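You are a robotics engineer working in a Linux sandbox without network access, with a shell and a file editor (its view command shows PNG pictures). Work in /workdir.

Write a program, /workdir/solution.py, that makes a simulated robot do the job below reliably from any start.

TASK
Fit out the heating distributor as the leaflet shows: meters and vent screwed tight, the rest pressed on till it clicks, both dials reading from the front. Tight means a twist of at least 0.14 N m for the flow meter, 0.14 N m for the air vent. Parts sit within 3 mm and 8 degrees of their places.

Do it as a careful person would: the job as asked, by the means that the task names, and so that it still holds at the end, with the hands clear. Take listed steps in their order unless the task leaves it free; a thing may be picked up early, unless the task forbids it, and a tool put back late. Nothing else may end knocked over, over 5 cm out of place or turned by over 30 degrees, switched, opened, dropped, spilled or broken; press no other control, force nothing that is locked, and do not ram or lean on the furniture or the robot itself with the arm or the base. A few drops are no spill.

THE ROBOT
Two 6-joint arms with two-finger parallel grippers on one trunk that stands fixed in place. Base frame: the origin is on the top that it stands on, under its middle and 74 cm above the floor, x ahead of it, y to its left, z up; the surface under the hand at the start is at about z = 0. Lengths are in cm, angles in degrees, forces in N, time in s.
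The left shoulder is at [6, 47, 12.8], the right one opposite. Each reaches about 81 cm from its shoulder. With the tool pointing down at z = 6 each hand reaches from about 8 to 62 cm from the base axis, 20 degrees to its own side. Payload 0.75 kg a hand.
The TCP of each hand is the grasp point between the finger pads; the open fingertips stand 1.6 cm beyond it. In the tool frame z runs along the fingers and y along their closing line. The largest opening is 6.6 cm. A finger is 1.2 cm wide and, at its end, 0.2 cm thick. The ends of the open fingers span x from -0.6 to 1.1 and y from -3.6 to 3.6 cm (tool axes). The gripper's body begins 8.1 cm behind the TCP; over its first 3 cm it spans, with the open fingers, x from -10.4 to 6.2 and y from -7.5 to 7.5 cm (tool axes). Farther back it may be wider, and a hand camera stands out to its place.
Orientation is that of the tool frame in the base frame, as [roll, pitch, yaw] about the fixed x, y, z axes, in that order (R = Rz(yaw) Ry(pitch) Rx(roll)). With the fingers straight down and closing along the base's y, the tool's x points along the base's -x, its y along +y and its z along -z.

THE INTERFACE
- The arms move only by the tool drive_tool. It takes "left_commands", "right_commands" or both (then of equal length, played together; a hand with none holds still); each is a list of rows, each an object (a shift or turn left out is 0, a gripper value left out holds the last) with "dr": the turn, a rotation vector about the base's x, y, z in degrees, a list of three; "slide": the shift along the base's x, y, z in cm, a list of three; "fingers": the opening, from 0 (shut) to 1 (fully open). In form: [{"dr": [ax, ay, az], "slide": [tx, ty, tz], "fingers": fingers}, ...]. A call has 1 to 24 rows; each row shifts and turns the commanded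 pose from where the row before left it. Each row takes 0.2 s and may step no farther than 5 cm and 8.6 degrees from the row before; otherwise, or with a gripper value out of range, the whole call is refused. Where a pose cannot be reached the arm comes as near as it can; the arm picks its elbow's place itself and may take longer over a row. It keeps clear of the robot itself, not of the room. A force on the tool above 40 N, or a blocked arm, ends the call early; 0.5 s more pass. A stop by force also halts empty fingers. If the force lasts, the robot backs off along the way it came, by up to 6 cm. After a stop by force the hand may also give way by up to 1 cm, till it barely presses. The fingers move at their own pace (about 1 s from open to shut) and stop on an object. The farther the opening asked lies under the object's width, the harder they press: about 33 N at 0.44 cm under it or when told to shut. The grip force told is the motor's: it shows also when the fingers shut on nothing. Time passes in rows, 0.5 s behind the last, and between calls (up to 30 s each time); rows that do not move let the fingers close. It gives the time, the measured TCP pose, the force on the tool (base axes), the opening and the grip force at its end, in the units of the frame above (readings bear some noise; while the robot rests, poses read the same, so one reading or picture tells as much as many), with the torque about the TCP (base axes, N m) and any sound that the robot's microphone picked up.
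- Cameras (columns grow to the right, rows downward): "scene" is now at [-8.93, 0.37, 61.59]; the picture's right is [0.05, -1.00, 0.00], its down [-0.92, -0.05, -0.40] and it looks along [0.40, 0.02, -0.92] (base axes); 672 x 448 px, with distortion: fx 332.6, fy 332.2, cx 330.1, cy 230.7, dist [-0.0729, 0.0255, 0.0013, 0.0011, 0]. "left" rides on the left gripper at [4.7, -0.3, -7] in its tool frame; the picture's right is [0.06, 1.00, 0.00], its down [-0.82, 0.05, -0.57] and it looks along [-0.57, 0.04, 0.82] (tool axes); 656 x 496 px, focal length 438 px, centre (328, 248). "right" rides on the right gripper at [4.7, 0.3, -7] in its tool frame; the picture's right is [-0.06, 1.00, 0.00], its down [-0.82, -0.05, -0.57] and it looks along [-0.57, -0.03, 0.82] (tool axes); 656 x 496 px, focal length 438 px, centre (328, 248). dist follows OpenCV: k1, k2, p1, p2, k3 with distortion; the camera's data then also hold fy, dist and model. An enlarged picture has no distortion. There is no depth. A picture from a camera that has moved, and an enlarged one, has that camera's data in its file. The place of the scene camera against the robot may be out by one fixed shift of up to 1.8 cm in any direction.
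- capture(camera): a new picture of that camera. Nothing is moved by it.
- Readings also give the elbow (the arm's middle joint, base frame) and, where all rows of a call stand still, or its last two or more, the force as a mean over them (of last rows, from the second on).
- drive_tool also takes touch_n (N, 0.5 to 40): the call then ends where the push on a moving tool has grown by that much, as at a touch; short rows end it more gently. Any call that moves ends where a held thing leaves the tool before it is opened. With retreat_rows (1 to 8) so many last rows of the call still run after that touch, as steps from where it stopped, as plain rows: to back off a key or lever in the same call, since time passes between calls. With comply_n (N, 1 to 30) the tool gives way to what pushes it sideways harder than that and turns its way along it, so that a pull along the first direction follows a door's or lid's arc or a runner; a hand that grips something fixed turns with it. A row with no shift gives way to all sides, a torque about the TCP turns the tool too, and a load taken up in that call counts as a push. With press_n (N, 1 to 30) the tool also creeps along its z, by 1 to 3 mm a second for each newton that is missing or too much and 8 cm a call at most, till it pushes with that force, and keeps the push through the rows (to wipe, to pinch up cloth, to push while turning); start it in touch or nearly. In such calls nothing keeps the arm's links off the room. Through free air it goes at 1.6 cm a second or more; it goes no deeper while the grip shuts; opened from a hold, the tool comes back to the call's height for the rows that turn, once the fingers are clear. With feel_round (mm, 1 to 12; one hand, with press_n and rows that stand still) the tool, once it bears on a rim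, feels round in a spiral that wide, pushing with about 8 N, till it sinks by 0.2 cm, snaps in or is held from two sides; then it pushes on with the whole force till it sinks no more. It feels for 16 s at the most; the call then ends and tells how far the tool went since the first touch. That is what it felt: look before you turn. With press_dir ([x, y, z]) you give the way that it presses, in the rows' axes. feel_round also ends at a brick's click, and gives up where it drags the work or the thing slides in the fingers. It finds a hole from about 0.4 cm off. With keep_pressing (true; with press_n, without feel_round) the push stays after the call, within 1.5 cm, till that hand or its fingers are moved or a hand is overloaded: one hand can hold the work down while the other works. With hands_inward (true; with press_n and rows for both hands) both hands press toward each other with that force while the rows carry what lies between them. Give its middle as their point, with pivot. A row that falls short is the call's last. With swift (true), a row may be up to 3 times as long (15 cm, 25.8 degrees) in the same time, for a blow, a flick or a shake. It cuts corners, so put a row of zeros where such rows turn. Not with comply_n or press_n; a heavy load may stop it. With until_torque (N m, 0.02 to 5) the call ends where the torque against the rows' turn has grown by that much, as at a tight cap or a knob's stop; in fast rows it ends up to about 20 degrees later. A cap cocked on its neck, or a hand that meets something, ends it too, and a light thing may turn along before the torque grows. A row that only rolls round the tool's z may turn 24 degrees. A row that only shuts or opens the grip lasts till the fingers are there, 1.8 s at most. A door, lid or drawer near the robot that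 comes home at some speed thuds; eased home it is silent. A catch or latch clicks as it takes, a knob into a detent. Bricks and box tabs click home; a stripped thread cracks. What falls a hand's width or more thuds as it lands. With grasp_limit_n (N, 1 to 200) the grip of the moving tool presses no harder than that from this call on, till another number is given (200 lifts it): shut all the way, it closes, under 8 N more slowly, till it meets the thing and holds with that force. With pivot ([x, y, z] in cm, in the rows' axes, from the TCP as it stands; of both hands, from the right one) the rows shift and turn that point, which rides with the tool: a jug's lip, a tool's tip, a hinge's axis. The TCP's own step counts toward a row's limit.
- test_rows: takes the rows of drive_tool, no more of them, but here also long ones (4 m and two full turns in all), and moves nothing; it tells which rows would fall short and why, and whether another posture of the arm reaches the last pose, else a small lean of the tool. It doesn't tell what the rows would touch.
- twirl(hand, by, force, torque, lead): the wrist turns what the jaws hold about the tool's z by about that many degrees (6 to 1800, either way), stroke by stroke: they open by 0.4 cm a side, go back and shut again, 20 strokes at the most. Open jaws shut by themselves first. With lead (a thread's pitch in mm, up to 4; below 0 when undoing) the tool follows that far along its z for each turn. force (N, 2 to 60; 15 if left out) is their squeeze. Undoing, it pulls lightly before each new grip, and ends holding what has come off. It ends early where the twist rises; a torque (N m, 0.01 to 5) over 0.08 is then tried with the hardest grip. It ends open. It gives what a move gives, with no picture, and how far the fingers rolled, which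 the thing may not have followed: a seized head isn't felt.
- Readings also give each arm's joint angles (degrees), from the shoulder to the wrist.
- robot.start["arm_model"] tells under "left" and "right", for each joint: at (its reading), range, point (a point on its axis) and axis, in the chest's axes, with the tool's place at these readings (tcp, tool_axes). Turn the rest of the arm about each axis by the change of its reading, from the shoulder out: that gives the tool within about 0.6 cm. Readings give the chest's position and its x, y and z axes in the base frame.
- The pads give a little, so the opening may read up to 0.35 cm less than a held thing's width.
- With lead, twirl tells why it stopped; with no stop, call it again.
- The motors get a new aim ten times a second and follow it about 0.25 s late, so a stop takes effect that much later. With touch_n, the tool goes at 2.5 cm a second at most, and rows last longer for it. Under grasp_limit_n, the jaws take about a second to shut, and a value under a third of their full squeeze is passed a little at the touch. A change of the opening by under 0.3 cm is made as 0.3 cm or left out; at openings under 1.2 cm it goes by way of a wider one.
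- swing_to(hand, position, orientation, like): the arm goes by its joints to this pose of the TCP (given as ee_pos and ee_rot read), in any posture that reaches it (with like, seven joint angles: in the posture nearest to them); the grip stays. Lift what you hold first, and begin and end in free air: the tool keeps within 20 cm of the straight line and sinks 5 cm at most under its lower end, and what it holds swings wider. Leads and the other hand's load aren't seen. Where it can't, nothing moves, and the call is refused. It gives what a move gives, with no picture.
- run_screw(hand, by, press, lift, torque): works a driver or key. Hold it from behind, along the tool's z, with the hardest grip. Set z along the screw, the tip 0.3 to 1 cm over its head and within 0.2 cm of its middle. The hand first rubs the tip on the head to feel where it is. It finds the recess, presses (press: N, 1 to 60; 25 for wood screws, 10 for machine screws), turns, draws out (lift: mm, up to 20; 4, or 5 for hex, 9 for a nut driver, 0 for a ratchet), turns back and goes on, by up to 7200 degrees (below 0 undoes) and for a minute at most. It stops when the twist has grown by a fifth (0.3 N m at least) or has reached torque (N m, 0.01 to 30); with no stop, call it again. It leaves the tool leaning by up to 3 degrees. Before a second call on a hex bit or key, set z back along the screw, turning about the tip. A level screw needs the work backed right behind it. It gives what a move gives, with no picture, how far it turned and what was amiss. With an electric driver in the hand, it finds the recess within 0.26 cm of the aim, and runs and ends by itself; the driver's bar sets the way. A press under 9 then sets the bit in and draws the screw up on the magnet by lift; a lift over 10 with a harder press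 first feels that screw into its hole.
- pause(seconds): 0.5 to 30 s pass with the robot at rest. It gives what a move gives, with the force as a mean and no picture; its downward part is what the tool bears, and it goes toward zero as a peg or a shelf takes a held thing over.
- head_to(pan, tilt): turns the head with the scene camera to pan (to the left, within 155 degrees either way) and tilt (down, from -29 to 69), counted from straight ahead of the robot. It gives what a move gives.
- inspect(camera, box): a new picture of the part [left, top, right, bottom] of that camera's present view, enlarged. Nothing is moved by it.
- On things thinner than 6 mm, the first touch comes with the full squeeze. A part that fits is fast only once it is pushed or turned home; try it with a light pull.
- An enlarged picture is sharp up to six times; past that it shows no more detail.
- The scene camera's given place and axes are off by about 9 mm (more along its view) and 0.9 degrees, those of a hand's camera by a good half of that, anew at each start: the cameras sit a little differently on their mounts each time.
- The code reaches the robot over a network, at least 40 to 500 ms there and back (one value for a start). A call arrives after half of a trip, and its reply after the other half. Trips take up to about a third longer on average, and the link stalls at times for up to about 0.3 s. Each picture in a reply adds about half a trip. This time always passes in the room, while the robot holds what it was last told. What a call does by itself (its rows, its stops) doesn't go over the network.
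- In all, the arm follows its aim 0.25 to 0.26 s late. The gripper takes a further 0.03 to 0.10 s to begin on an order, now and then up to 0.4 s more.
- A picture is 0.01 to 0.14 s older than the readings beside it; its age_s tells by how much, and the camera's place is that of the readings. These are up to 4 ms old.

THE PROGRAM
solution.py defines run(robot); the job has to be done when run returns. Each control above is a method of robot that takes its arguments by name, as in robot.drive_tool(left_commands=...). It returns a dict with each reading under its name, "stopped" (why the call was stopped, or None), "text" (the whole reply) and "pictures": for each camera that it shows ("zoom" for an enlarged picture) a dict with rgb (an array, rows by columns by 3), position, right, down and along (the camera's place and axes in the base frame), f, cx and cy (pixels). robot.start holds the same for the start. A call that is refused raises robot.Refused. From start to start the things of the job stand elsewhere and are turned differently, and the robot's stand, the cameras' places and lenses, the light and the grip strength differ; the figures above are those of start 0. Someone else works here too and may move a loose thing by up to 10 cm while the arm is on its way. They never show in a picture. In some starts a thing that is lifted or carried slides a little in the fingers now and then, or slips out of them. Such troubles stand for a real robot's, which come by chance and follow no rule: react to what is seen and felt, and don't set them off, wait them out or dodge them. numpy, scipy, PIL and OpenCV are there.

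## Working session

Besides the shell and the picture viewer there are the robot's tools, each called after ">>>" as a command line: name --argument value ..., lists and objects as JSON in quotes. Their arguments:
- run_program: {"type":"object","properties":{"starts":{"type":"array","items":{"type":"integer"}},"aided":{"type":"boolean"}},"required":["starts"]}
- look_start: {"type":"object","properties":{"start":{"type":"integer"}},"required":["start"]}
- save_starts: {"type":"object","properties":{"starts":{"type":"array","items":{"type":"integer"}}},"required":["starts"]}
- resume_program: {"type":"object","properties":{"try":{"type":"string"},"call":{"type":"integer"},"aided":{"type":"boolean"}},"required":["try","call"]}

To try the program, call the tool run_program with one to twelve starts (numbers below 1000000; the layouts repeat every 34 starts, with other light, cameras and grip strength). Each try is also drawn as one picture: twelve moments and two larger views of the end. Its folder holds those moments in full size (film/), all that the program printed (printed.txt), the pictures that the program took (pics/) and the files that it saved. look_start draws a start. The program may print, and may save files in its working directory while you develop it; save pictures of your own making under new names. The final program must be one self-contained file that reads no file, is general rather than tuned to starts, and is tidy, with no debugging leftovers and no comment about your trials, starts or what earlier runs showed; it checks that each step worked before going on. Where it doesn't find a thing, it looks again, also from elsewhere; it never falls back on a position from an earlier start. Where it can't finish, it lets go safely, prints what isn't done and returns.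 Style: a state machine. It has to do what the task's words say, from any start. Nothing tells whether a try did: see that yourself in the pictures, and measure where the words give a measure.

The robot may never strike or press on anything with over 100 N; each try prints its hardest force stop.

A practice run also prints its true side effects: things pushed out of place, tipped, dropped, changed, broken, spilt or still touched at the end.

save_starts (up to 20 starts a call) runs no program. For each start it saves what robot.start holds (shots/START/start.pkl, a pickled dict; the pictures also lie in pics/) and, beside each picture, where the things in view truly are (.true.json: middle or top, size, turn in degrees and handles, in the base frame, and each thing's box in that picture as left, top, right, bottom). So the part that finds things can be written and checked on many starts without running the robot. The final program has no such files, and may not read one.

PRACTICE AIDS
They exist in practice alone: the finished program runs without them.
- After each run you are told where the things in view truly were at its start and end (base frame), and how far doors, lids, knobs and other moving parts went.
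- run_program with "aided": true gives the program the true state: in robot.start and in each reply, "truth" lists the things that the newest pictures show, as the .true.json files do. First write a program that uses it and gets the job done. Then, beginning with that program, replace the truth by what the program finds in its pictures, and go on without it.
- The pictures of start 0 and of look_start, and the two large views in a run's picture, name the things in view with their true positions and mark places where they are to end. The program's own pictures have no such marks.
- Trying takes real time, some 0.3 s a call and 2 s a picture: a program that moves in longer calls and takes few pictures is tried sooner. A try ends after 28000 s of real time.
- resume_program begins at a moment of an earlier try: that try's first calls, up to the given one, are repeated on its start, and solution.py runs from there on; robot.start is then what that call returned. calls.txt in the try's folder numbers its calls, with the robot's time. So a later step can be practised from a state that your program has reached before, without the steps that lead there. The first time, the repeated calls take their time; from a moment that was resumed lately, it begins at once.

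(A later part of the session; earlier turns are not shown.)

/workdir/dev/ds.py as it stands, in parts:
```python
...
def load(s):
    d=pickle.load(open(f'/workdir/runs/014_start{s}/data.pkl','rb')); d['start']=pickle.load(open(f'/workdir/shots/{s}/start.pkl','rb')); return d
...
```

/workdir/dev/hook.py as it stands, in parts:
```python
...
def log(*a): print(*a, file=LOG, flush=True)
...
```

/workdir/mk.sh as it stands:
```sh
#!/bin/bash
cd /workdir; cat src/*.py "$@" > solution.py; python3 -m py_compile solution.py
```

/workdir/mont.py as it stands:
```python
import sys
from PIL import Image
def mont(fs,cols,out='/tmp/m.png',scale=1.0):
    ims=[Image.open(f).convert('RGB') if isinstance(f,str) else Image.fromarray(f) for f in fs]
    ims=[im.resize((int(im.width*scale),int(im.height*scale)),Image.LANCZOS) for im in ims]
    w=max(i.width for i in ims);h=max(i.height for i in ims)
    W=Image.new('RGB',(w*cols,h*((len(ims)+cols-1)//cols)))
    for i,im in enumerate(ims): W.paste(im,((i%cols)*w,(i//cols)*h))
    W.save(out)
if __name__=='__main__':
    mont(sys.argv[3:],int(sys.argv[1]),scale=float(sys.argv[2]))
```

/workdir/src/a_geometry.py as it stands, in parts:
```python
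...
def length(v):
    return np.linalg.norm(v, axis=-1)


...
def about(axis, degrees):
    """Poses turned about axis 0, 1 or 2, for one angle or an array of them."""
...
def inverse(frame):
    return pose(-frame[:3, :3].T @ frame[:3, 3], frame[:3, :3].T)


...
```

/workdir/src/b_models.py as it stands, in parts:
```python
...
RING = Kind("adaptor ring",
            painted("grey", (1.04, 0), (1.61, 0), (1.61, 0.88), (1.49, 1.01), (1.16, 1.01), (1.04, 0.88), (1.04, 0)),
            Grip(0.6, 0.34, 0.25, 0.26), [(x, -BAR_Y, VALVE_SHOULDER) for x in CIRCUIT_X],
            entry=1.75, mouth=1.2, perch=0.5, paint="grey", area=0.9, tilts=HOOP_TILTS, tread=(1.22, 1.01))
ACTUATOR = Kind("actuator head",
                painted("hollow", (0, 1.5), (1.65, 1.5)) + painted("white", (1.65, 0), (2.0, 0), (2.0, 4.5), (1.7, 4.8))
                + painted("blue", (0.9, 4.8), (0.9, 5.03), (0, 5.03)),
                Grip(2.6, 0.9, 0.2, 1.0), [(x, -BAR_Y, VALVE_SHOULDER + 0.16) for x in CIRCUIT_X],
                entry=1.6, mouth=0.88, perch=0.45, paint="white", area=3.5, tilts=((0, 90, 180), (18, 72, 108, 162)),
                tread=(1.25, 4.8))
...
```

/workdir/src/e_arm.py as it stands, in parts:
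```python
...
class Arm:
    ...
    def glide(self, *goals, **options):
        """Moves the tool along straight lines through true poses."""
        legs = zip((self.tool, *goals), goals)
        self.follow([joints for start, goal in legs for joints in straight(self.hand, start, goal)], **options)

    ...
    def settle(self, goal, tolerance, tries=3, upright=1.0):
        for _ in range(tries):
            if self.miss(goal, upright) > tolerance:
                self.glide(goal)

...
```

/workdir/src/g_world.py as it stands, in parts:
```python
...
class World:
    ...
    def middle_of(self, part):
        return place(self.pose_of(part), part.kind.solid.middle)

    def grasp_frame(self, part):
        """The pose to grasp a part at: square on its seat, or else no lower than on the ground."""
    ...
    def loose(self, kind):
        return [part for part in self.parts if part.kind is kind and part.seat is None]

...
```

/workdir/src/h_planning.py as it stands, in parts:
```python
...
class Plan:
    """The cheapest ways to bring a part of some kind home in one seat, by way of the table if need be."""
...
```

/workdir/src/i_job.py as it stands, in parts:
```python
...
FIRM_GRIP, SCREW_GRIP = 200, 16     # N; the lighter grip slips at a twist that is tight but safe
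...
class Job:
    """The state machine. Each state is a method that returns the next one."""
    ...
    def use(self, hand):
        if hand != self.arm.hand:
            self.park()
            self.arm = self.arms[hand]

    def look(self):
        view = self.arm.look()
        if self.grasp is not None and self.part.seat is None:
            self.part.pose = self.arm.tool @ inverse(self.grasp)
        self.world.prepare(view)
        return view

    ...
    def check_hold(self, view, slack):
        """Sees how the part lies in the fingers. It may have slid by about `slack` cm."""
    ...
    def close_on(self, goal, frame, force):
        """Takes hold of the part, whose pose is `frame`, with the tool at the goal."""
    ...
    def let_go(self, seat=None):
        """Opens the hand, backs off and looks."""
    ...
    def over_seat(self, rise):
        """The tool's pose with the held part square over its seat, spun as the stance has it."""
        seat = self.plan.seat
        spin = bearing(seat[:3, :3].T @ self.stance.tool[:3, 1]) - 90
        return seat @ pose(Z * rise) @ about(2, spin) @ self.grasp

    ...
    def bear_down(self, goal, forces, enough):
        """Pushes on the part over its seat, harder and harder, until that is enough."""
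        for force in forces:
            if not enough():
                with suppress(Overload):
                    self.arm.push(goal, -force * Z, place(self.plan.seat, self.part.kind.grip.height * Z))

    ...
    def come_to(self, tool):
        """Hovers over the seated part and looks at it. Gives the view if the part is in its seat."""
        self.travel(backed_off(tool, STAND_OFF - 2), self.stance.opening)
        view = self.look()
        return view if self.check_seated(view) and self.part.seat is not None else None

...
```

```bash
cd /workdir && W=170 ./L 18 0 58 108 | grep -v settle; echo; W=170 ./L 18 2 55 100 | grep -v settle;  python3 mont.py 3 0.7 $(ls runs/018_start0/v00[7-9]*.jpg runs/018_start0/v010*.jpg | tail -6)
```

```text
 shut #58 tool moved [-0.03 0.04 -0.03] F [3.7, -3.8, 0.2] T [0.01, 0.32, 0.29] w 3.90/33
 hold #60 True sup 0.75 agr 0.96 shr 1.00 moved [0.02 -0.02 -0.] turn 0.4 grip [0.25 -0.01 0.59] w 3.90 
CARRY #60 t88 cpu18 ('actuator head', 0) right sb0.0
 hold #63 False sup 0.71 agr 0.52 shr 1.00 moved [0. 0. 0.] turn 0.0 grip [0.25 -0.01 0.59] w 3.90 
PERCH #63 t99 cpu19 ('actuator head', 0) right sb0.0 at [26.34 12.82 13.43] tilt 1 cost 3.0 right slant 50 open 5.1 elbow 82
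 hold #65 False sup 0.69 agr 0.51 shr 1.00 moved [0. 0. 0.] turn 0.0 grip [0.25 -0.01 0.59] w 3.90 
 down #67 [-0.01 -0.04 0.04] rel [0.03 -0.03 0.27] [0.21 0.32] F [0.3, 2.9, 6.4] T [-0.26, 0.11, -0.21] w 3.90/34
 down #68 [-0. -0.01 0.17] rel [-0. 0.01 0.07] [0.33 -0.17] F [0.4, 4.5, 7.1] T [-0.37, 0.06, -0.28] w 3.90/33
 spot #71 True sup 0.73 agr 0.75 shr 1.00 moved [-0.08 -0.06 0.01] 1 tilt 1 seat [0.03 -0.05 0.08] 
CHOOSE #71 t106 cpu19 ('actuator head', 0) right sb0.0
 spot #75 True sup 0.81 agr 0.91 shr 1.00 moved [0.07 0.05 -0.04] 1 tilt 0 seat [0.02 -0.01 0.04] 
 shut #78 tool moved [-0.06 -0.01 -0.01] F [-1.4, 0.9, -0.6] T [-0.07, 0.1, 0.03] w 3.90/33
EXP gripped []
 down #80 [-0.05 -0. -0.01] rel [-0.05 -0.11 0.33] [0.4 0.22] F [0.9, -3.5, -5.5] T [0.07, 0.0, 0.0] w 3.90/33
 down #81 [-0.02 -0. -0.15] rel [-0.04 -0.07 0.49] [0.23 0.12] F [2.3, -3.6, -7.8] T [-0.29, -0.18, 0.04] w 3.90/33
 down #82 [-0.06 0.07 -0.29] rel [-0.11 -0.12 0.75] [0.31 0.17] F [0.1, -1.1, -9.5] T [-0.26, -0.14, 0.01] w 3.90/33
EXP lifted []
 down #85 [-0. -0.02 0.1] rel [-0.01 -0.04 0.01] [0.29 0.18] F [2.1, -4.2, 14.8] T [0.28, 0.21, 0.05] w 3.90/33
 push -6.0 rel [-0.01 -0.05 -0.] [0.2 0.13] F [5.7, -9.7, 18.4] T [0.2, 0.15, 0.03] w 3.90/33
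 push -11.0 rel [-0.01 -0.05 -0.01] [0.12 0.08] F [3.9, -7.0, 22.2] T [0.27, 0.16, 0.06] w 3.90/33
 push -16.0 rel [-0.01 -0.06 -0.05] [0.03 0.02] F [6.7, -11.7, 26.4] T [0.19, 0.31, 0.05] w 3.92/33
EXP spin 0 False []
 hold #90 True sup 0.76 agr 0.73 shr 1.00 moved [-0.03 0.09 -0.08] turn 0.2 grip [0.19 -0.02 0.71] w 3.92 
 down #92 [-0.02 -0.02 0.04] rel [-0.05 0.02 0.05] [0.15 0.14] F [-0.6, -0.9, 5.2] T [0.14, 0.11, 0.03] w 3.90/33
 push -6.0 rel [-0.05 0.01 0.01] [0.15 0.14] F [1.2, -3.1, 10.6] T [-0.35, -0.05, 0.01] w 3.90/33
 push -11.0 rel [-0.05 0.01 0.01] [0.15 0.14] F [6.6, -9.4, 21.4] T [0.11, 0.32, 0.03] w 3.90/33
 push -16.0 rel [-0.06 0.01 0.01] [0.01 -0.] F [7.4, -13.7, 27.2] T [0.17, 0.34, 0.05] w 3.90/33
EXP spin 15 False []
 hold #97 True sup 0.77 agr 0.77 shr 1.00 moved [0. 0. -0.02] turn 0.1 grip [0.19 -0.02 0.69] w 3.90 
 down #99 [-0. -0.03 0.01] rel [-0.03 0.06 0.05] [-0.31 -0.26] F [-1.4, -0.2, 5.0] T [-0.05, -0.07, 0.02] w 3.90/33
 push -6.0 rel [-0.04 0.05 0.05] [-0.26 -0.17] F [-1.5, 0.3, 5.4] T [-0.4, -0.16, 0.0] w 3.90/33
 push -11.0 rel [-0.04 0.05 0.05] [-0.26 -0.17] F [2.9, -6.1, 14.4] T [0.01, 0.26, 0.04] w 3.90/33
 push -16.0 rel [-0.03 0.04 0.04] [-0.27 -0.17] F [8.3, -13.2, 23.7] T [0.19, 0.29, 0.07] w 3.90/33
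EXP spin 30 False []
 hold #104 True sup 0.77 agr 0.81 shr 1.00 moved [0. 0. -0.01] turn 0.0 grip [0.19 -0.02 0.68] w 3.90 
 down #106 [0. -0.03 -0.] rel [-0.05 0.01 0.04] [-0.38 -0.27] F [9.4, -15.6, 0.9] T [0.21, 0.13, -0.02] w 3.90/33
 push -6.0 rel [-0.04 0. 0.04] [-0.33 -0.49] F [5.2, -8.0, 11.8] T [-0.2, 0.07, 0.01] w 3.90/33
 push -11.0 rel [-0.04 -0.01 0.04] [-0.33 -0.49] F [5.0, -8.0, 13.5] T [-0.02, 0.01, 0.07] w 3.90/33
 push -16.0 rel [-0.04 -0.01 0.03] [-0.33 -0.49] F [9.7, -15.6, 22.0] T [0.22, 0.26, 0.01] w 3.90/32
EXP spin 45 False []

 spot #55 True sup 0.80 agr 0.92 shr 1.00 moved [-0.03 0.01 -0.02] 0 tilt 90 TRUE [-0.07 -0.08 -0.19] tilt 90 yaw 21.0 z [1.0, 5.4]
 shut #58 tool moved [-0.05 0.02 -0.04] F [-0.6, 0.6, 0.2] T [-0.07, -0.06, -0.05] w 3.90/33
 hold #60 True sup 0.73 agr 0.94 shr 1.00 moved [-0.02 -0.01 -0.06] turn 0.4 grip [0.13 -0.01 0.57] w 3.90 TRUE [-0.1 -0.03 -0.25] tilt 90 yaw 17.0 z [3.8, 8.3]
CARRY #60 t82 cpu16 ('actuator head', 0) right sb0.0
 hold #63 False sup 0.68 agr 0.56 shr 1.00 moved [0. 0. 0.] turn 0.0 grip [0.13 -0.01 0.57] w 3.90 TRUE [0. 0.12 -0.02] tilt 1 yaw -136.0 z [11.0, 16.2]
PERCH #63 t89 cpu17 ('actuator head', 0) right sb0.0 at [27.32 2.69 13.62] tilt 1 cost 3.2 right slant 50 open 5.1 elbow 106
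 hold #66 False sup 0.68 agr 0.55 shr 1.00 moved [0. 0. 0.] turn 0.0 grip [0.13 -0.01 0.57] w 3.90 TRUE [0.01 0.08 -0.03] tilt 1 yaw -136.0 z [9.2, 14.4]
 down #70 [0.08 0.06 0.48] rel [-0.1 0.13 0.72] [0.68 -0.86] F [-1.4, 1.0, 7.0] T [-0.25, 0.06, -0.25] w 3.90/33
 #71 drive_tool heard: pop
 hold #72 False sup 0.66 agr 0.55 shr 1.00 moved [0. 0. 0.] turn 0.0 grip [0.13 -0.01 0.57] w 3.90 TRUE [-0. 0.06 -0.05] tilt 0 yaw -136.0 z [9.5, 14.6]
 down #74 [0. -0.01 -0.] rel [0.02 0.02 0.23] [-0.17 -0.22] F [-1.1, -1.0, 2.8] T [-0.21, -0.14, -0.23] w 3.90/33
 down #75 [-0. 0.05 0.25] rel [-0.05 0.01 0.15] [0. -0.33] F [-0.8, 0.5, 5.5] T [-0.3, -0.04, -0.29] w 3.90/33
 spot #78 True sup 0.78 agr 0.79 shr 0.84 moved [-0.02 -0.03 0.03] 0 tilt 0 seat [-0.02 -0.01 0.18] TRUE [0.04 0.07 -0.] tilt 0 yaw -136.0 z [8.4, 13.5]
CHOOSE #78 t101 cpu18 ('actuator head', 0) right sb0.0
 spot #81 True sup 0.80 agr 0.98 shr 1.00 moved [0.03 0.02 0.01] 0 tilt 0 seat [-0.04 0.01 0.19] TRUE [-0.01 0.06 -0.06] tilt 0 yaw -136.0 z [8.4, 13.5]
 shut #86 tool moved [0.07 -0.02 0.02] F [-0.1, 1.2, -0.2] T [-0.12, -0.06, 0.01] w 3.90/33
EXP gripped [([27.9, 2.8, 10.9], -136.0, [8.4, 13.5])]
 down #88 [-0.02 0.01 -0.1] rel [0.02 0. 0.41] [-0.2 -0.09] F [-1.7, 2.9, -7.0] T [-0.39, -0.13, 0.0] w 3.90/33
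 down #89 [-0.04 0.05 -0.18] rel [-0.03 -0.02 0.63] [-0.02 0.] F [-4.1, 10.4, -8.1] T [-0.37, -0.11, -0.01] w 3.90/33
 down #90 [-0.04 0.04 -0.16] rel [-0.03 -0.03 1.05] [0.07 0.05] F [-0.6, 1.8, -9.6] T [-0.34, -0.15, -0.01] w 3.90/32
EXP lifted [([27.8, 2.9, 11.7], -136.0, [9.2, 14.3])]
 down #93 [0.02 0.03 0.08] rel [0.01 0.06 0.18] [-0.26 -0.13] F [-0.1, 0.2, 6.5] T [0.28, 0.08, 0.0] w 3.90/33
 push -6.0 rel [-0. 0.05 0.17] [-0.3 -0.04] F [4.3, -9.7, 15.3] T [0.43, 0.14, 0.01] w 3.90/33
 #95 drive_tool heard: snap
 push -11.0 rel [0.05 0.07 0.08] [-0.35 -0.18] F [7.8, -14.7, 16.7] T [0.21, 0.35, -0.04] w 3.90/33
EXP spin 0 True [([27.9, 2.8, 10.8], -136.0, [8.2, 13.4])]
CHOOSE #99 t126 cpu19 ('actuator head', 0) left sb0.0
FINISH #99 t126 cpu19 ('actuator head', 0) left sb0.0
END #100 t130 cpu19 mem268 [-0.03 -0.31 0.08 0.41 1.31 -2.48 0.08 -0.65 0.31 0.79 0.18 4.35 -0.17 -0.01 -0.29 0.03 -0.13 -0.14 -0.48 -0.05 0.41 -0.26 0.23 0.22 0.91 -1.09
 1.32 -0.84 31.09 -4.15 -89.82 32.16 -4.89 0.19]
```

View /tmp/m.png

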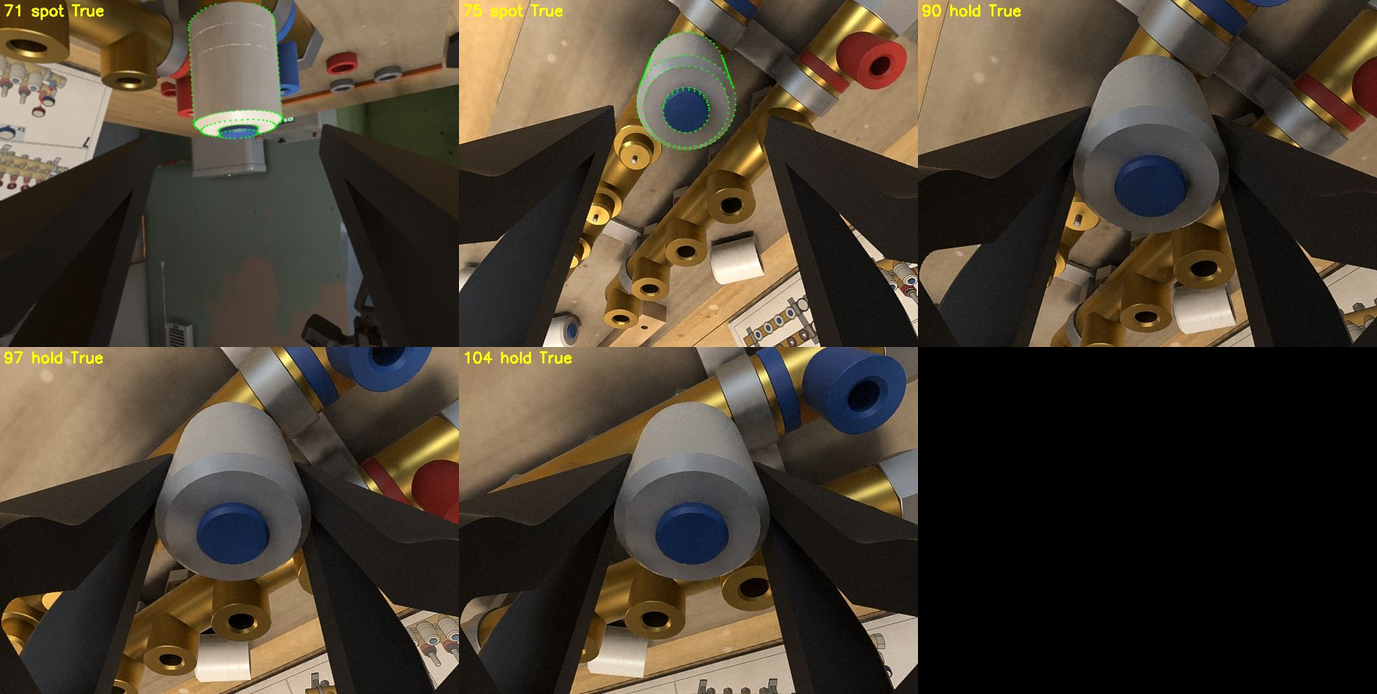

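```bash
cd /workdir && cat > dev/x5.py <<'E'

PAIR = {6: (1, 0), 2: (3, 1), 0: (1, 1), 3: (0, 1), 13: (1, 1), 4: (2, 0)}
def which_start(robot):
    import pickle, glob
    return next(int(f.split('/')[-2]) for f in glob.glob('/workdir/shots/*/start.pkl') if pickle.load(open(f, 'rb'))['pictures']['scene']['f'] == robot.start['pictures']['scene']['f'])
_gb = Job.get_bearings
def gb(self):
    r = _gb(self); s = which_start(self.robot); T = self.robot.start['truth']
    self.want = {}
    for kind, i in zip((RING, ACTUATOR), PAIR[s]):
        c = [t for t in T if t['name'] == kind.name][i]['centre']
        self.want[kind] = min(self.world.loose(kind), key=lambda p: length(self.world.middle_of(p) - c))
        log('WANT', kind.name, i, c, self.world.middle_of(self.want[kind]))
    bp = Plan.best_pick
    def best_pick(plan, part, arms):
        st = bp(plan, part, arms)
        return st if part is self.want[part.kind] or self.want[part.kind] not in self.world.parts else st._replace(cost=st.cost + 50)
    Plan.best_pick = best_pick
    return r
Job.get_bearings = gb
def truth_line(j, name):
    j.look()
    return [(t['centre'], t['yaw'], t['foot_top_z']) for t in j.robot.truth if t['name'] == name and t['centre'][2] > 8]
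_pot = Job.press_on_top
def exp_press(self):
    if self.part.kind is not ACTUATOR: return _pot(self)
    self.use(self.stance.hand); arm = self.arm
    self.come_to(self.stance.tool)
    frame = self.world.grasp_frame(self.part)
    self.close_on(self.stance.tool, frame, FIRM_GRIP)
    log('EXP gripped', truth_line(self, 'actuator head'))
    self.bear_down(self.over_seat(0.05), (6, 11, 16), lambda: arm.clicked)
    log('EXP first', arm.clicked)
    for k in range(2):
        if arm.clicked: break
        arm.glide(self.over_seat(2.4), pace=0.3)
        self.check_hold(self.look(), 0.2)
        arm.settle(self.over_seat(1.8), 0.08, upright=0.35)
        with suppress(Overload):
            for rise in (1.4, 1.1, 0.9, 0.7, 0.5, 0.3, 0.1, -0.1):
                arm.glide(self.over_seat(rise), pace=0.2, free=False)
        self.bear_down(self.over_seat(0.05), (6, 11, 16), lambda: arm.clicked)
        log('EXP again', k, arm.clicked, truth_line(self, 'actuator head'))
    self.let_go(self.part.seat); self.part.home = True
    return self.choose
Job.press_on_top = exp_press
E
cat > dev/cfg.py <<'E'
ONLY={s:[(RING,0),(ACTUATOR,0)] for s in (0,2,3,4,6,13)}
E
./mk.sh dev/hook.py dev/x5.py
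```

```text
(no output)
```

>>> run_program --starts '[0,2,3,6,13]' --aided true

```text
start 0: the program ran to its end; ended at 150 s after 118 calls; force stops 0; side effects: none; picture: runs/019_start0/film.png
truly, at the start (base frame, cm): heating distributor middle [30.1, 6.0, 5.5], turned -91.0 degrees; flow meter middle [41.0, 43.7, 4.8], turned -91.0 degrees; flow meter middle [41.0, 38.1, 4.8], turned -91.0 degrees; flow meter middle [40.9, 32.5, 4.8], turned -91.0 degrees; flow meter middle [41.8, 23.5, 2.4], turned -156.0 degrees; air vent middle [40.2, -32.0, 5.2], turned -91.0 degrees; lock collar middle [34.2, 28.8, 1.9], turned -91.0 degrees; lock collar middle [34.4, 37.7, 1.9], turned -168.0 degrees; lock collar middle [48.7, 33.0, 0.7], turned -121.0 degrees; lock collar middle [26.7, 37.5, 1.9], turned 94.0 degrees; adaptor ring middle [46.0, 40.2, 1.8], turned -30.0 degrees; adaptor ring middle [28.6, 45.9, 1.8], turned -29.0 degrees; adaptor ring middle [22.8, 45.6, 1.8], turned 105.0 degrees; adaptor ring middle [21.8, 29.4, 1.8], turned -26.0 degrees; actuator head middle [42.0, -1.6, 3.2], turned 43.0 degrees; actuator head middle [31.1, -26.1, 3.2], turned -117.0 degrees
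truly, at the end (base frame, cm): heating distributor middle [30.1, 6.0, 5.5], turned -91.0 degrees; flow meter middle [41.0, 43.7, 4.8], turned -91.0 degrees; flow meter middle [41.0, 38.1, 4.8], turned -91.0 degrees; flow meter middle [40.9, 32.5, 4.8], turned -91.0 degrees; flow meter middle [41.9, 23.1, 2.4], turned -77.0 degrees; air vent middle [40.2, -32.0, 5.2], turned -91.0 degrees; lock collar middle [34.2, 28.8, 1.9], turned -91.0 degrees; lock collar middle [34.4, 37.7, 1.9], turned -168.0 degrees; lock collar middle [48.7, 33.0, 0.7], turned -121.0 degrees; lock collar middle [26.7, 37.5, 1.9], turned 94.0 degrees; adaptor ring middle [46.0, 40.2, 1.8], turned -30.0 degrees; adaptor ring middle [22.8, 45.6, 1.8], turned 105.0 degrees; adaptor ring middle [21.8, 29.5, 1.8], turned -26.0 degrees; actuator head middle [42.3, -1.8, 3.2], turned -39.0 degrees; actuator head middle [26.6, 13.3, 10.8], turned -119.0 degrees; actuator head middle [12.9, -21.1, 2.0], turned 129.0 degrees
Not done: flow meter 1, flow meter 2, flow meter 3, flow meter 4, air vent 1, lock collar 1, lock collar 2, lock collar 3, lock collar 4, adaptor ring 2, adaptor ring 3, adaptor ring 4, actuator head 2, actuator head 3, actuator head 4, red dial 1, blue dial 1

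start 2: the program ran to its end; ended at 148 s after 124 calls; force stops 0; side effects: none; picture: runs/019_start2/film.png
truly, at the start (base frame, cm): heating distributor middle [31.5, -4.4, 5.5], turned -90.0 degrees; flow meter middle [42.2, 40.0, 1.2], turned 115.0 degrees; flow meter middle [42.0, 27.9, 4.8], turned -90.0 degrees; flow meter middle [42.0, 22.3, 4.8], turned -90.0 degrees; flow meter middle [42.1, 12.1, 2.4], turned -74.0 degrees; air vent middle [42.0, -42.2, 5.2], turned -90.0 degrees; lock collar middle [35.3, 18.5, 1.9], turned -90.0 degrees; lock collar middle [47.9, 30.7, 1.6], turned -119.0 degrees; lock collar middle [35.3, 34.6, 1.9], turned 57.0 degrees; lock collar middle [28.7, 18.5, 1.9], turned -90.0 degrees; adaptor ring middle [49.3, 21.4, 0.6], turned -162.0 degrees; adaptor ring middle [34.1, 28.0, 1.8], turned 167.0 degrees; adaptor ring middle [16.7, 24.4, 1.3], turned -88.0 degrees; adaptor ring middle [21.6, 34.8, 1.8], turned -13.0 degrees; actuator head middle [43.0, -8.0, 3.2], turned 27.0 degrees; actuator head middle [33.7, -42.0, 3.2], turned 21.0 degrees
truly, at the end (base frame, cm): heating distributor middle [31.5, -4.4, 5.5], turned -90.0 degrees; flow meter middle [42.2, 40.0, 1.2], turned 115.0 degrees; flow meter middle [42.0, 27.9, 4.8], turned -90.0 degrees; flow meter middle [42.0, 22.3, 4.8], turned -90.0 degrees; flow meter middle [42.1, 12.1, 2.4], turned -74.0 degrees; air vent middle [42.0, -42.2, 5.2], turned -90.0 degrees; lock collar middle [35.3, 18.5, 1.9], turned -90.0 degrees; lock collar middle [47.9, 30.7, 1.6], turned -120.0 degrees; lock collar middle [35.3, 34.6, 1.9], turned 57.0 degrees; lock collar middle [28.7, 18.5, 1.9], turned -90.0 degrees; adaptor ring middle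 [49.3, 21.4, 0.6], turned -162.0 degrees; adaptor ring middle [34.1, 28.0, 1.8], turned 167.0 degrees; adaptor ring middle [16.7, 24.4, 1.2], turned -88.0 degrees; actuator head middle [43.0, -8.0, 3.2], turned 27.0 degrees; actuator head middle [27.9, 2.8, 10.8], turned -137.0 degrees; actuator head middle [18.4, -39.1, 3.2], turned -84.0 degrees
Not done: flow meter 1, flow meter 2, flow meter 3, flow meter 4, air vent 1, lock collar 1, lock collar 2, lock collar 3, lock collar 4, adaptor ring 2, adaptor ring 3, adaptor ring 4, actuator head 2, actuator head 3, actuator head 4, red dial 1, blue dial 1

start 3: the program ran to its end; ended at 175 s after 115 calls; force stops 0; side effects: none; picture: runs/019_start3/film.png
truly, at the start (base frame, cm): heating distributor middle [31.5, -5.4, 5.5], turned -90.0 degrees; flow meter middle [41.9, 32.5, 4.8], turned -90.0 degrees; flow meter middle [41.9, 26.9, 4.8], turned -90.0 degrees; flow meter middle [41.9, 21.3, 4.8], turned -90.0 degrees; flow meter middle [41.9, 15.7, 4.8], turned -90.0 degrees; air vent middle [42.0, -43.2, 5.2], turned -90.0 degrees; lock collar middle [27.3, 23.0, 1.9], turned -62.0 degrees; lock collar middle [47.9, 30.2, 1.5], turned -179.0 degrees; lock collar middle [47.0, 17.6, 1.9], turned -68.0 degrees; lock collar middle [37.1, 32.0, 1.9], turned 30.0 degrees; adaptor ring middle [34.0, 26.1, 1.8], turned 27.0 degrees; adaptor ring middle [27.6, 30.1, 1.8], turned 5.0 degrees; adaptor ring middle [18.3, 19.2, 1.8], turned -173.0 degrees; adaptor ring middle [18.8, 33.2, 1.8], turned 96.0 degrees; actuator head middle [46.1, -16.2, 3.2], turned -76.0 degrees; actuator head middle [30.8, -42.7, 3.2], turned 99.0 degrees
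truly, at the end (base frame, cm): heating distributor middle [31.5, -5.4, 5.5], turned -90.0 degrees; flow meter middle [41.9, 32.6, 4.8], turned -90.0 degrees; flow meter middle [41.9, 27.0, 4.8], turned -90.0 degrees; flow meter middle [41.9, 21.4, 4.8], turned -90.0 degrees; flow meter middle [41.9, 15.8, 4.8], turned -90.0 degrees; air vent middle [42.0, -43.1, 5.2], turned -90.0 degrees; lock collar middle [27.3, 23.0, 1.9], turned -62.0 degrees; lock collar middle [47.9, 30.2, 1.5], turned -179.0 degrees; lock collar middle [47.0, 17.7, 1.9], turned -68.0 degrees; lock collar middle [37.1, 32.0, 1.9], turned 30.0 degrees; adaptor ring middle [27.6, 30.1, 1.8], turned 5.0 degrees; adaptor ring middle [18.3, 19.2, 1.8], turned -173.0 degrees; adaptor ring middle [18.8, 33.2, 1.8], turned 96.0 degrees; actuator head middle [46.1, -16.2, 3.2], turned -76.0 degrees; actuator head middle [27.9, 1.9, 10.8], turned -45.0 degrees; actuator head middle [23.1, -29.8, 3.2], turned 57.0 degrees
Not done: flow meter 1, flow meter 2, flow meter 3, flow meter 4, air vent 1, lock collar 1, lock collar 2, lock collar 3, lock collar 4, adaptor ring 2, adaptor ring 3, adaptor ring 4, actuator head 2, actuator head 3, actuator head 4, red dial 1, blue dial 1

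start 6: the program ran to its end; ended at 162 s after 104 calls; force stops 0; side effects: none; picture: runs/019_start6/film.png
truly, at the start (base frame, cm): heating distributor middle [38.8, -5.7, 5.5], turned 99.0 degrees; flow meter middle [42.2, 40.7, 1.2], turned 88.0 degrees; flow meter middle [42.0, 27.9, 4.8], turned -90.0 degrees; flow meter middle [42.0, 22.3, 4.8], turned -90.0 degrees; flow meter middle [42.0, 16.7, 4.8], turned -90.0 degrees; air vent middle [42.0, -42.2, 5.2], turned -90.0 degrees; lock collar middle [37.7, 24.3, 1.9], turned 180.0 degrees; lock collar middle [48.0, 33.9, 1.5], turned -80.0 degrees; lock collar middle [29.4, 28.5, 1.9], turned -112.0 degrees; lock collar middle [48.2, 18.7, 1.4], turned 98.0 degrees; adaptor ring middle [33.4, 18.4, 1.8], turned -140.0 degrees; adaptor ring middle [28.3, 35.1, 1.8], turned -99.0 degrees; adaptor ring middle [13.4, 22.3, 0.6], turned 151.0 degrees; adaptor ring middle [19.2, 35.6, 1.8], turned 30.0 degrees; actuator head middle [34.0, -27.5, 3.8], turned -90.0 degrees; actuator head middle [49.8, -40.6, 2.0], turned 102.0 degrees
truly, at the end (base frame, cm): heating distributor middle [38.8, -5.7, 5.5], turned 99.0 degrees; flow meter middle [42.2, 40.7, 1.2], turned 88.0 degrees; flow meter middle [42.0, 27.9, 4.8], turned -90.0 degrees; flow meter middle [42.0, 22.3, 4.8], turned -90.0 degrees; flow meter middle [42.0, 16.7, 4.8], turned -90.0 degrees; air vent middle [42.0, -42.2, 5.2], turned -90.0 degrees; lock collar middle [37.7, 24.3, 1.9], turned 180.0 degrees; lock collar middle [48.0, 33.9, 1.5], turned -79.0 degrees; lock collar middle [29.4, 28.5, 1.9], turned -112.0 degrees; lock collar middle [48.2, 18.7, 1.4], turned 98.0 degrees; adaptor ring middle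 [33.4, 18.4, 1.8], turned -140.0 degrees; adaptor ring middle [43.5, -12.3, 8.6], turned -179.0 degrees; adaptor ring middle [13.4, 22.3, 0.6], turned 151.0 degrees; adaptor ring middle [19.2, 35.6, 1.8], turned 30.0 degrees; actuator head middle [43.5, -12.3, 10.8], turned -90.0 degrees; actuator head middle [49.8, -40.6, 2.0], turned 102.0 degrees
Not done: flow meter 1, flow meter 2, flow meter 3, flow meter 4, air vent 1, lock collar 1, lock collar 2, lock collar 3, lock collar 4, adaptor ring 2, adaptor ring 3, adaptor ring 4, actuator head 2, actuator head 3, actuator head 4, red dial 1, blue dial 1

start 13: the program ran to its end; ended at 203 s after 121 calls; force stops 0; side effects: none; picture: runs/019_start13/film.png
truly, at the start (base frame, cm): heating distributor middle [31.5, -4.4, 5.5], turned -90.0 degrees; flow meter middle [42.0, 33.5, 4.8], turned -90.0 degrees; flow meter middle [42.0, 27.9, 4.8], turned -90.0 degrees; flow meter middle [42.0, 22.3, 4.8], turned -90.0 degrees; flow meter middle [42.0, 16.7, 4.8], turned -90.0 degrees; air vent middle [42.0, -42.2, 5.2], turned -90.0 degrees; lock collar middle [48.1, 21.2, 1.4], turned 123.0 degrees; lock collar middle [48.3, 31.5, 1.4], turned 44.0 degrees; lock collar middle [35.8, 20.8, 1.9], turned 2.0 degrees; lock collar middle [28.2, 24.0, 1.9], turned 43.0 degrees; adaptor ring middle [30.1, 31.8, 1.8], turned -100.0 degrees; adaptor ring middle [35.9, 27.1, 1.8], turned -24.0 degrees; adaptor ring middle [20.1, 19.6, 1.8], turned -15.0 degrees; adaptor ring middle [23.8, 33.5, 1.8], turned -113.0 degrees; actuator head middle [45.2, -19.1, 3.2], turned 44.0 degrees; actuator head middle [35.8, -38.0, 3.2], turned -178.0 degrees
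truly, at the end (base frame, cm): heating distributor middle [31.5, -4.4, 5.5], turned -90.0 degrees; flow meter middle [42.0, 33.5, 4.8], turned -90.0 degrees; flow meter middle [42.0, 27.9, 4.8], turned -90.0 degrees; flow meter middle [42.0, 22.3, 4.8], turned -90.0 degrees; flow meter middle [42.0, 16.7, 4.8], turned -90.0 degrees; air vent middle [42.0, -42.2, 5.2], turned -90.0 degrees; lock collar middle [48.1, 21.2, 1.4], turned 124.0 degrees; lock collar middle [48.3, 31.5, 1.4], turned 44.0 degrees; lock collar middle [35.8, 20.8, 1.9], turned 1.0 degrees; lock collar middle [28.2, 24.0, 1.9], turned 43.0 degrees; adaptor ring middle [30.1, 31.8, 1.8], turned -100.0 degrees; adaptor ring middle [20.1, 19.6, 1.8], turned -15.0 degrees; adaptor ring middle [23.8, 33.5, 1.8], turned -114.0 degrees; actuator head middle [45.2, -19.1, 3.2], turned 44.0 degrees; actuator head middle [27.9, 2.8, 10.8], turned -161.0 degrees; actuator head middle [21.9, -28.2, 3.2], turned -77.0 degrees
Not done: flow meter 1, flow meter 2, flow meter 3, flow meter 4, air vent 1, lock collar 1, lock collar 2, lock collar 3, lock collar 4, adaptor ring 2, adaptor ring 3, adaptor ring 4, actuator head 2, actuator head 3, actuator head 4, red dial 1, blue dial 1
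```

```bash
cd /workdir && for s in 0 2 3 6 13; do echo == $s; W=170 ./L 19 $s | grep -E "WANT|EXP|heard|PERCH|MISH" | cut -c1-130 | head -48; done
```

```text
== 0
WANT adaptor ring 1 [28.6, 45.9, 1.8] [28.78 45.53 1.71]
WANT actuator head 1 [31.1, -26.1, 3.2] [30.49 -26.53 3.32]
PERCH #39 t63 cpu14 ('adaptor ring', 0) left sb0.0 at [26.38 13.21 11.99] tilt 0 cost 0.0 left slant 1 open 4.3 elbow 99
 #47 drive_tool heard: snap
PERCH #63 t93 cpu16 ('actuator head', 0) right sb0.0 at [26.59 12.85 13.68] tilt 1 cost 4.0 right slant 61 open 5.1 elbow 86
EXP gripped [([26.6, 13.2, 10.8], -119.0, [8.2, 13.3])]
EXP first False
EXP again 0 False [([26.6, 13.2, 10.8], -119.0, [8.2, 13.3])]
EXP again 1 False [([26.6, 13.3, 10.8], -119.0, [8.2, 13.3])]
== 2
WANT adaptor ring 3 [21.6, 34.8, 1.8] [21.13 34.99 1.66]
WANT actuator head 1 [33.7, -42.0, 3.2] [33.53 -42. 3.12]
PERCH #40 t59 cpu13 ('adaptor ring', 0) left sb0.0 at [27.51 3.1 12.23] tilt 0 cost 0.0 left slant 0 open 4.3 elbow 73
 #47 drive_tool heard: snap
PERCH #63 t88 cpu16 ('actuator head', 0) right sb0.0 at [27.4 2.56 13.64] tilt 2 cost 3.2 right slant 50 open 5.1 elbow 106
EXP gripped [([27.8, 2.8, 10.8], -137.0, [8.2, 13.4])]
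EXP first False
EXP again 0 False [([27.9, 2.8, 10.8], -137.0, [8.2, 13.3])]
EXP again 1 False [([27.9, 2.8, 10.8], -137.0, [8.2, 13.3])]
== 3
WANT adaptor ring 0 [34.0, 26.1, 1.8] [34.1 25.96 1.71]
WANT actuator head 1 [30.8, -42.7, 3.2] [30.65 -42.93 3.22]
PERCH #39 t70 cpu13 ('adaptor ring', 0) left sb0.0 at [27.77 1.76 12.41] tilt 0 cost 0.2 left slant 0 open 4.3 elbow 68
 #46 drive_tool heard: snap
PERCH #62 t106 cpu15 ('actuator head', 0) right sb0.0 at [27.72 1.79 13.83] tilt 2 cost 4.5 right slant 65 open 5.1 elbow 108
EXP gripped [([27.8, 1.9, 10.8], -45.0, [8.2, 13.4])]
EXP first False
EXP again 0 False [([27.8, 1.8, 10.8], -45.0, [8.2, 13.3])]
EXP again 1 False [([27.9, 1.9, 10.8], -45.0, [8.2, 13.3])]
== 6
WANT adaptor ring 1 [28.3, 35.1, 1.8] [28.5 35.1 1.72]
WANT actuator head 0 [34.0, -27.5, 3.8] [33.75 -27.65 3.74]
PERCH #57 t101 cpu14 ('adaptor ring', 0) right sb0.6 at [43.1 -12.51 12.35] tilt 0 cost 0.3 right slant 5 open 4.3 elbow 73
 #75 drive_tool heard: snap
PERCH #89 t141 cpu17 ('actuator head', 0) right sb0.0 at [43.32 -12.51 14.34] tilt 0 cost 0.3 right slant 5 open 5.1 elbow 71
 #100 drive_tool heard: snap
== 13
WANT adaptor ring 1 [35.9, 27.1, 1.8] [36.52 27.22 1.66]
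WANT actuator head 1 [35.8, -38.0, 3.2] [36.46 -38.06 3.22]
PERCH #39 t76 cpu12 ('adaptor ring', 0) left sb0.0 at [28.22 2.84 12.43] tilt 0 cost 0.1 left slant 1 open 4.3 elbow 71
 #48 drive_tool heard: snap
PERCH #64 t122 cpu14 ('actuator head', 0) right sb0.0 at [28.46 3.01 13.47] tilt 1 cost 3.3 right slant 51 open 5.1 elbow 98
EXP gripped [([28.0, 2.8, 10.8], -161.0, [8.2, 13.3])]
EXP first False
EXP again 0 False [([27.9, 2.8, 10.8], -161.0, [8.2, 13.3])]
EXP again 1 False [([27.9, 2.8, 10.8], -161.0, [8.2, 13.3])]
```

```bash
cd /workdir && W=170 ./L 19 2 62 112 | grep -v settle; W=170 ./L 19 6 89 112 | grep -v settle;  python3 mont.py 3 0.7 $(ls runs/019_start2/v00[6-9]*.jpg runs/019_start2/v01*.jpg | tail -6)
```

```text
 hold #63 False sup 0.69 agr 0.56 shr 1.00 moved [0. 0. 0.] turn 0.0 grip [0.12 -0.01 0.59] w 3.90 TRUE [0.03 0.13 -0.04] tilt 1 yaw -137.0 z [11.0, 16.3]
PERCH #63 t88 cpu16 ('actuator head', 0) right sb0.0 at [27.4 2.56 13.64] tilt 2 cost 3.2 right slant 50 open 5.1 elbow 106
 hold #66 False sup 0.67 agr 0.55 shr 1.00 moved [0. 0. 0.] turn 0.0 grip [0.12 -0.01 0.59] w 3.90 TRUE [0.02 0.06 -0.01] tilt 1 yaw -136.0 z [9.2, 14.4]
 down #70 [0.14 0.12 0.62] rel [-0.15 0.2 0.86] [0.48 -1.16] F [-0.1, 1.7, 7.9] T [-0.29, 0.09, -0.31] w 3.90/32
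 hold #72 False sup 0.71 agr 0.51 shr 1.00 moved [0. 0. 0.] turn 0.0 grip [0.12 -0.01 0.59] w 3.90 TRUE [0.02 0.09 0.02] tilt 1 yaw -136.0 z [9.5, 14.7]
 down #76 [0.06 0.09 0.1] rel [-0.09 0.06 0.33] [-0.05 -0.1] F [0.0, 2.0, 5.0] T [-0.24, -0.03, -0.31] w 3.90/33
 down #77 [0.04 0.06 0.16] rel [-0.06 0.05 0.06] [-0.08 -0.16] F [-1.0, 1.5, 5.0] T [-0.23, -0.03, -0.32] w 3.90/33
 spot #80 True sup 0.77 agr 0.76 shr 0.87 moved [-0.05 -0.03 -0.01] 0 tilt 0 seat [-0.04 0.01 0.04] TRUE [-0. 0.08 0.01] tilt 0 yaw -137.0 z [8.2, 13.3]
CHOOSE #80 t102 cpu16 ('actuator head', 0) right sb0.0
 spot #83 True sup 0.81 agr 0.98 shr 1.00 moved [0.03 0.02 0.01] 0 tilt 0 seat [-0.04 0.02 0.05] TRUE [-0.02 0.06 -0.02] tilt 0 yaw -137.0 z [8.2, 13.3]
 shut #86 tool moved [-0.03 0.09 -0.1] F [-4.2, 8.5, -1.2] T [-0.41, -0.25, -0.02] w 3.90/33
EXP gripped [([27.8, 2.8, 10.8], -137.0, [8.2, 13.4])]
 push -6.0 rel [-0.11 -0.05 -0.07] [0.31 0.02] F [-0.6, 0.4, 11.1] T [0.04, -0.01, -0.01] w 3.90/33
 push -11.0 rel [-0.1 -0.05 -0.08] [0.31 0.02] F [7.6, -12.4, 23.1] T [0.41, 0.38, -0.02] w 3.90/33
 push -16.0 rel [-0.11 -0.04 -0.08] [0.31 0.02] F [2.9, -5.0, 21.7] T [0.24, 0.17, 0.03] w 3.90/33
EXP first False
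 hold #92 True sup 0.77 agr 0.88 shr 1.00 moved [-0.05 -0.02 -0.12] turn 0.3 grip [0.16 0.01 0.61] w 3.90 
 down #94 [-0.05 0.06 0.04] rel [-0.06 -0.06 1.44] [0.01 0.07] F [2.1, -4.0, 5.3] T [0.36, 0.07, 0.02] w 3.90/33
 down #95 [0.04 0.01 -0.] rel [-0. 0.04 1.1] [-0.03 -0.06] F [2.1, -4.6, 6.4] T [0.32, 0.27, 0.0] w 3.90/33
 down #96 [-0.01 0.01 0.09] rel [-0.01 -0.01 0.99] [0.06 -0.02] F [2.6, -4.0, 5.9] T [0.28, 0.03, -0.03] w 3.90/33
 down #97 [0.01 0. 0.19] rel [-0.01 0.01 0.89] [0.15 0.03] F [2.5, -4.3, 5.5] T [0.39, 0.09, 0.0] w 3.90/33
 down #98 [-0.03 -0.02 0.15] rel [0.02 -0.03 0.65] [0.01 0.07] F [4.8, -10.2, 3.4] T [0.28, 0.06, -0.02] w 3.90/33
 down #99 [0.03 0. 0.03] rel [0. 0.04 0.33] [-0.12 -0.11] F [2.1, -4.5, 5.3] T [0.31, 0.25, 0.02] w 3.90/33
 down #100 [-0. 0.01 0.04] rel [-0.01 0. 0.14] [-0.03 -0.07] F [2.6, -5.1, 4.9] T [0.39, 0.05, -0.07] w 3.90/34
 down #101 [-0.02 0. 0.14] rel [0. -0.02 0.04] [-0.03 -0.06] F [1.0, -2.6, 9.4] T [0.29, -0.01, 0.06] w 3.90/32
 push -6.0 rel [0. -0.02 0.04] [-0.03 -0.06] F [6.6, -13.7, 17.9] T [0.35, 0.19, 0.05] w 3.90/33
 push -11.0 rel [0.01 -0.01 0.03] [-0.12 -0.11] F [2.3, -2.8, 16.0] T [0.04, 0.19, -0.03] w 3.90/33
 push -16.0 rel [-0. -0. 0.03] [-0.12 -0.11] F [7.9, -15.4, 26.3] T [0.39, 0.31, -0.01] w 3.90/33
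EXP again 0 False [([27.9, 2.8, 10.8], -137.0, [8.2, 13.3])]
 D 0.60 919 [0.01 -0. 0.02 0.04 -0.08 -0.13]
 hold #107 True sup 0.77 agr 0.88 shr 1.00 moved [0. -0.01 -0.] turn 0.1 grip [0.16 0. 0.61] w 3.90 
 down #109 [0.02 -0.07 0.03] rel [0.07 0.02 1.43] [-0.04 -0.01] F [2.4, -3.7, 6.9] T [0.38, 0.08, 0.03] w 3.90/33
 down #110 [0.01 -0.01 0.08] rel [0.01 0.01 1.18] [0.1 -0.05] F [5.2, -10.5, 1.0] T [0.16, 0.05, 0.0] w 3.90/33
 down #111 [-0. -0. 0.02] rel [0.01 -0. 0.92] [-0.04 -0.01] F [1.6, -2.9, -0.5] T [-0.2, -0.22, 0.0] w 3.90/33
 down #112 [0.03 -0.04 -0.01] rel [0.04 0.03 0.69] [-0.08 -0.15] F [3.5, -3.9, 6.1] T [0.3, 0.24, 0.02] w 3.90/33
 hold #89 True sup 0.74 agr 0.94 shr 1.00 moved [0. -0. 0.01] turn 0.1 grip [0.13 -0.04 0.54] w 3.91 TRUE [0.06 -0.13 -0.04] tilt 0 yaw -90.0 z [11.7, 16.8]
PERCH #89 t141 cpu17 ('actuator head', 0) right sb0.0 at [43.32 -12.51 14.34] tilt 0 cost 0.3 right slant 5 open 5.1 elbow 71
 hold #92 True sup 0.74 agr 0.96 shr 1.00 moved [-0. -0. 0.] turn 0.1 grip [0.13 -0.04 0.54] w 3.91 TRUE [0.04 -0.11 -0.22] tilt 0 yaw -90.0 z [9.4, 14.5]
 down #96 [-0. 0.01 -0.16] rel [0.01 0. 0.07] [-0.02 -0.03] F [2.2, 2.2, 7.4] T [-0.29, 0.21, -0.01] w 3.91/30
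 down #97 [0.01 0.02 0.12] rel [0.02 -0.01 0.02] [0.06 0.02] F [8.8, 9.3, 10.6] T [-0.18, 0.4, -0.03] w 3.91/30
PRESS #97 t150 cpu17 ('actuator head', 0) right sb0.0
 push -6.0 rel [0.01 0. 0.02] [0.06 0.02] F [6.2, 6.1, 14.4] T [0.05, -0.15, 0.0] w 3.91/30
 push -11.0 rel [-0.03 0.09 -0.02] [-0.09 -0.3] F [8.3, 6.9, 17.6] T [0.05, -0.17, 0.04] w 3.91/30
 #100 drive_tool heard: snap
 push -16.0 rel [-0.03 0.13 -0.21] [-0.39 -0.59] F [14.0, 11.8, 23.2] T [-0.27, 0.23, 0.01] w 3.94/30
 D 0.73 509 [-0. -0.03 -0.25 0.05 -0.26 -0.04]
 spot #103 True sup 0.73 agr 0.97 shr 1.00 moved [0.08 0.06 0.07] 1 tilt 0 seat [0. 0.03 0.07] TRUE [0.06 -0.16 0.07] tilt 0 yaw -90.0 z [8.2, 13.3]
CHOOSE #103 t157 cpu17 ('actuator head', 0) right sb0.0
FINISH #103 t157 cpu17 ('actuator head', 0) right sb0.0
END #104 t161 cpu17 mem269 [0.11 -0.24 -0.12 -1.13 -0.31 -0.39 -1.1 -0.43 0.31 2.24 0.7 -0.41 0.49 0.31 -0.17 -0. 0.25 -0.07 0.28 0.04 0.27 -0.22 -0.38 0.22 0.17 0.24 0.7
 32.45 -5.11 -0.24]
```

View /tmp/m.png

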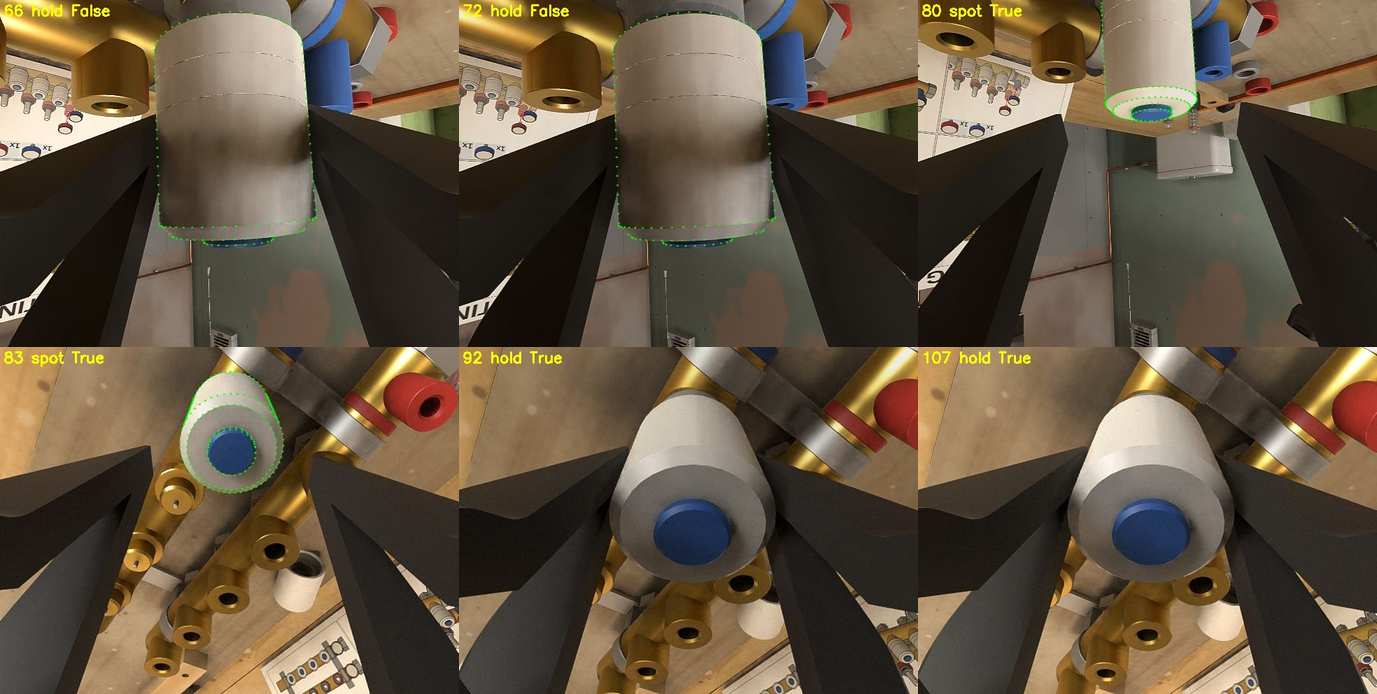

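```bash
cd /workdir && python3 - <<'E'
s=open('dev/x5.py').read()
s=s.replace("PAIR = {6: (1, 0), 2: (3, 1), 0: (1, 1), 3: (0, 1), 13: (1, 1), 4: (2, 0)}","PAIR = {6: (0, 0), 2: (3, 1), 0: (3, 1), 3: (0, 1), 13: (1, 0), 4: (2, 0)}")
a=s.index("    for k in range(2):"); b=s.index("    self.let_go(self.part.seat); self.part.home = True")
s=s[:a]+'''    base = self.stance.tool
    for k in range(8):
        if arm.clicked: break
        arm.glide(self.over_seat(1.7), pace=0.4)
        self.stance = self.stance._replace(tool=self.plan.seat @ about(2, 45) @ inverse(self.plan.seat) @ base)
        arm.glide(self.over_seat(1.7))
        self.check_hold(self.look(), 0.2)
        arm.settle(self.over_seat(1.3), 0.08, upright=0.35)
        with suppress(Overload):
            for rise in (0.6, -0.1):
                arm.glide(self.over_seat(rise), pace=0.2, free=False)
        self.bear_down(self.over_seat(0.05), (6, 11, 16), lambda: arm.clicked)
        log('EXP again', k, arm.clicked, truth_line(self, 'actuator head'))
        if arm.clicked: break
        self.let_go(self.part.seat); self.stance = self.stance._replace(tool=base)
        self.come_to(base); self.close_on(base, self.world.grasp_frame(self.part), FIRM_GRIP)
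'''+s[b:]
open('dev/x5.py','w').write(s)
E
cat > dev/cfg.py <<'E'
ONLY={s:[(RING,i),(ACTUATOR,i)] for s,i in ((0,2),(2,1),(3,0),(6,1),(13,0))}
E
./mk.sh dev/hook.py dev/x5.py
```

```text
(no output)
```

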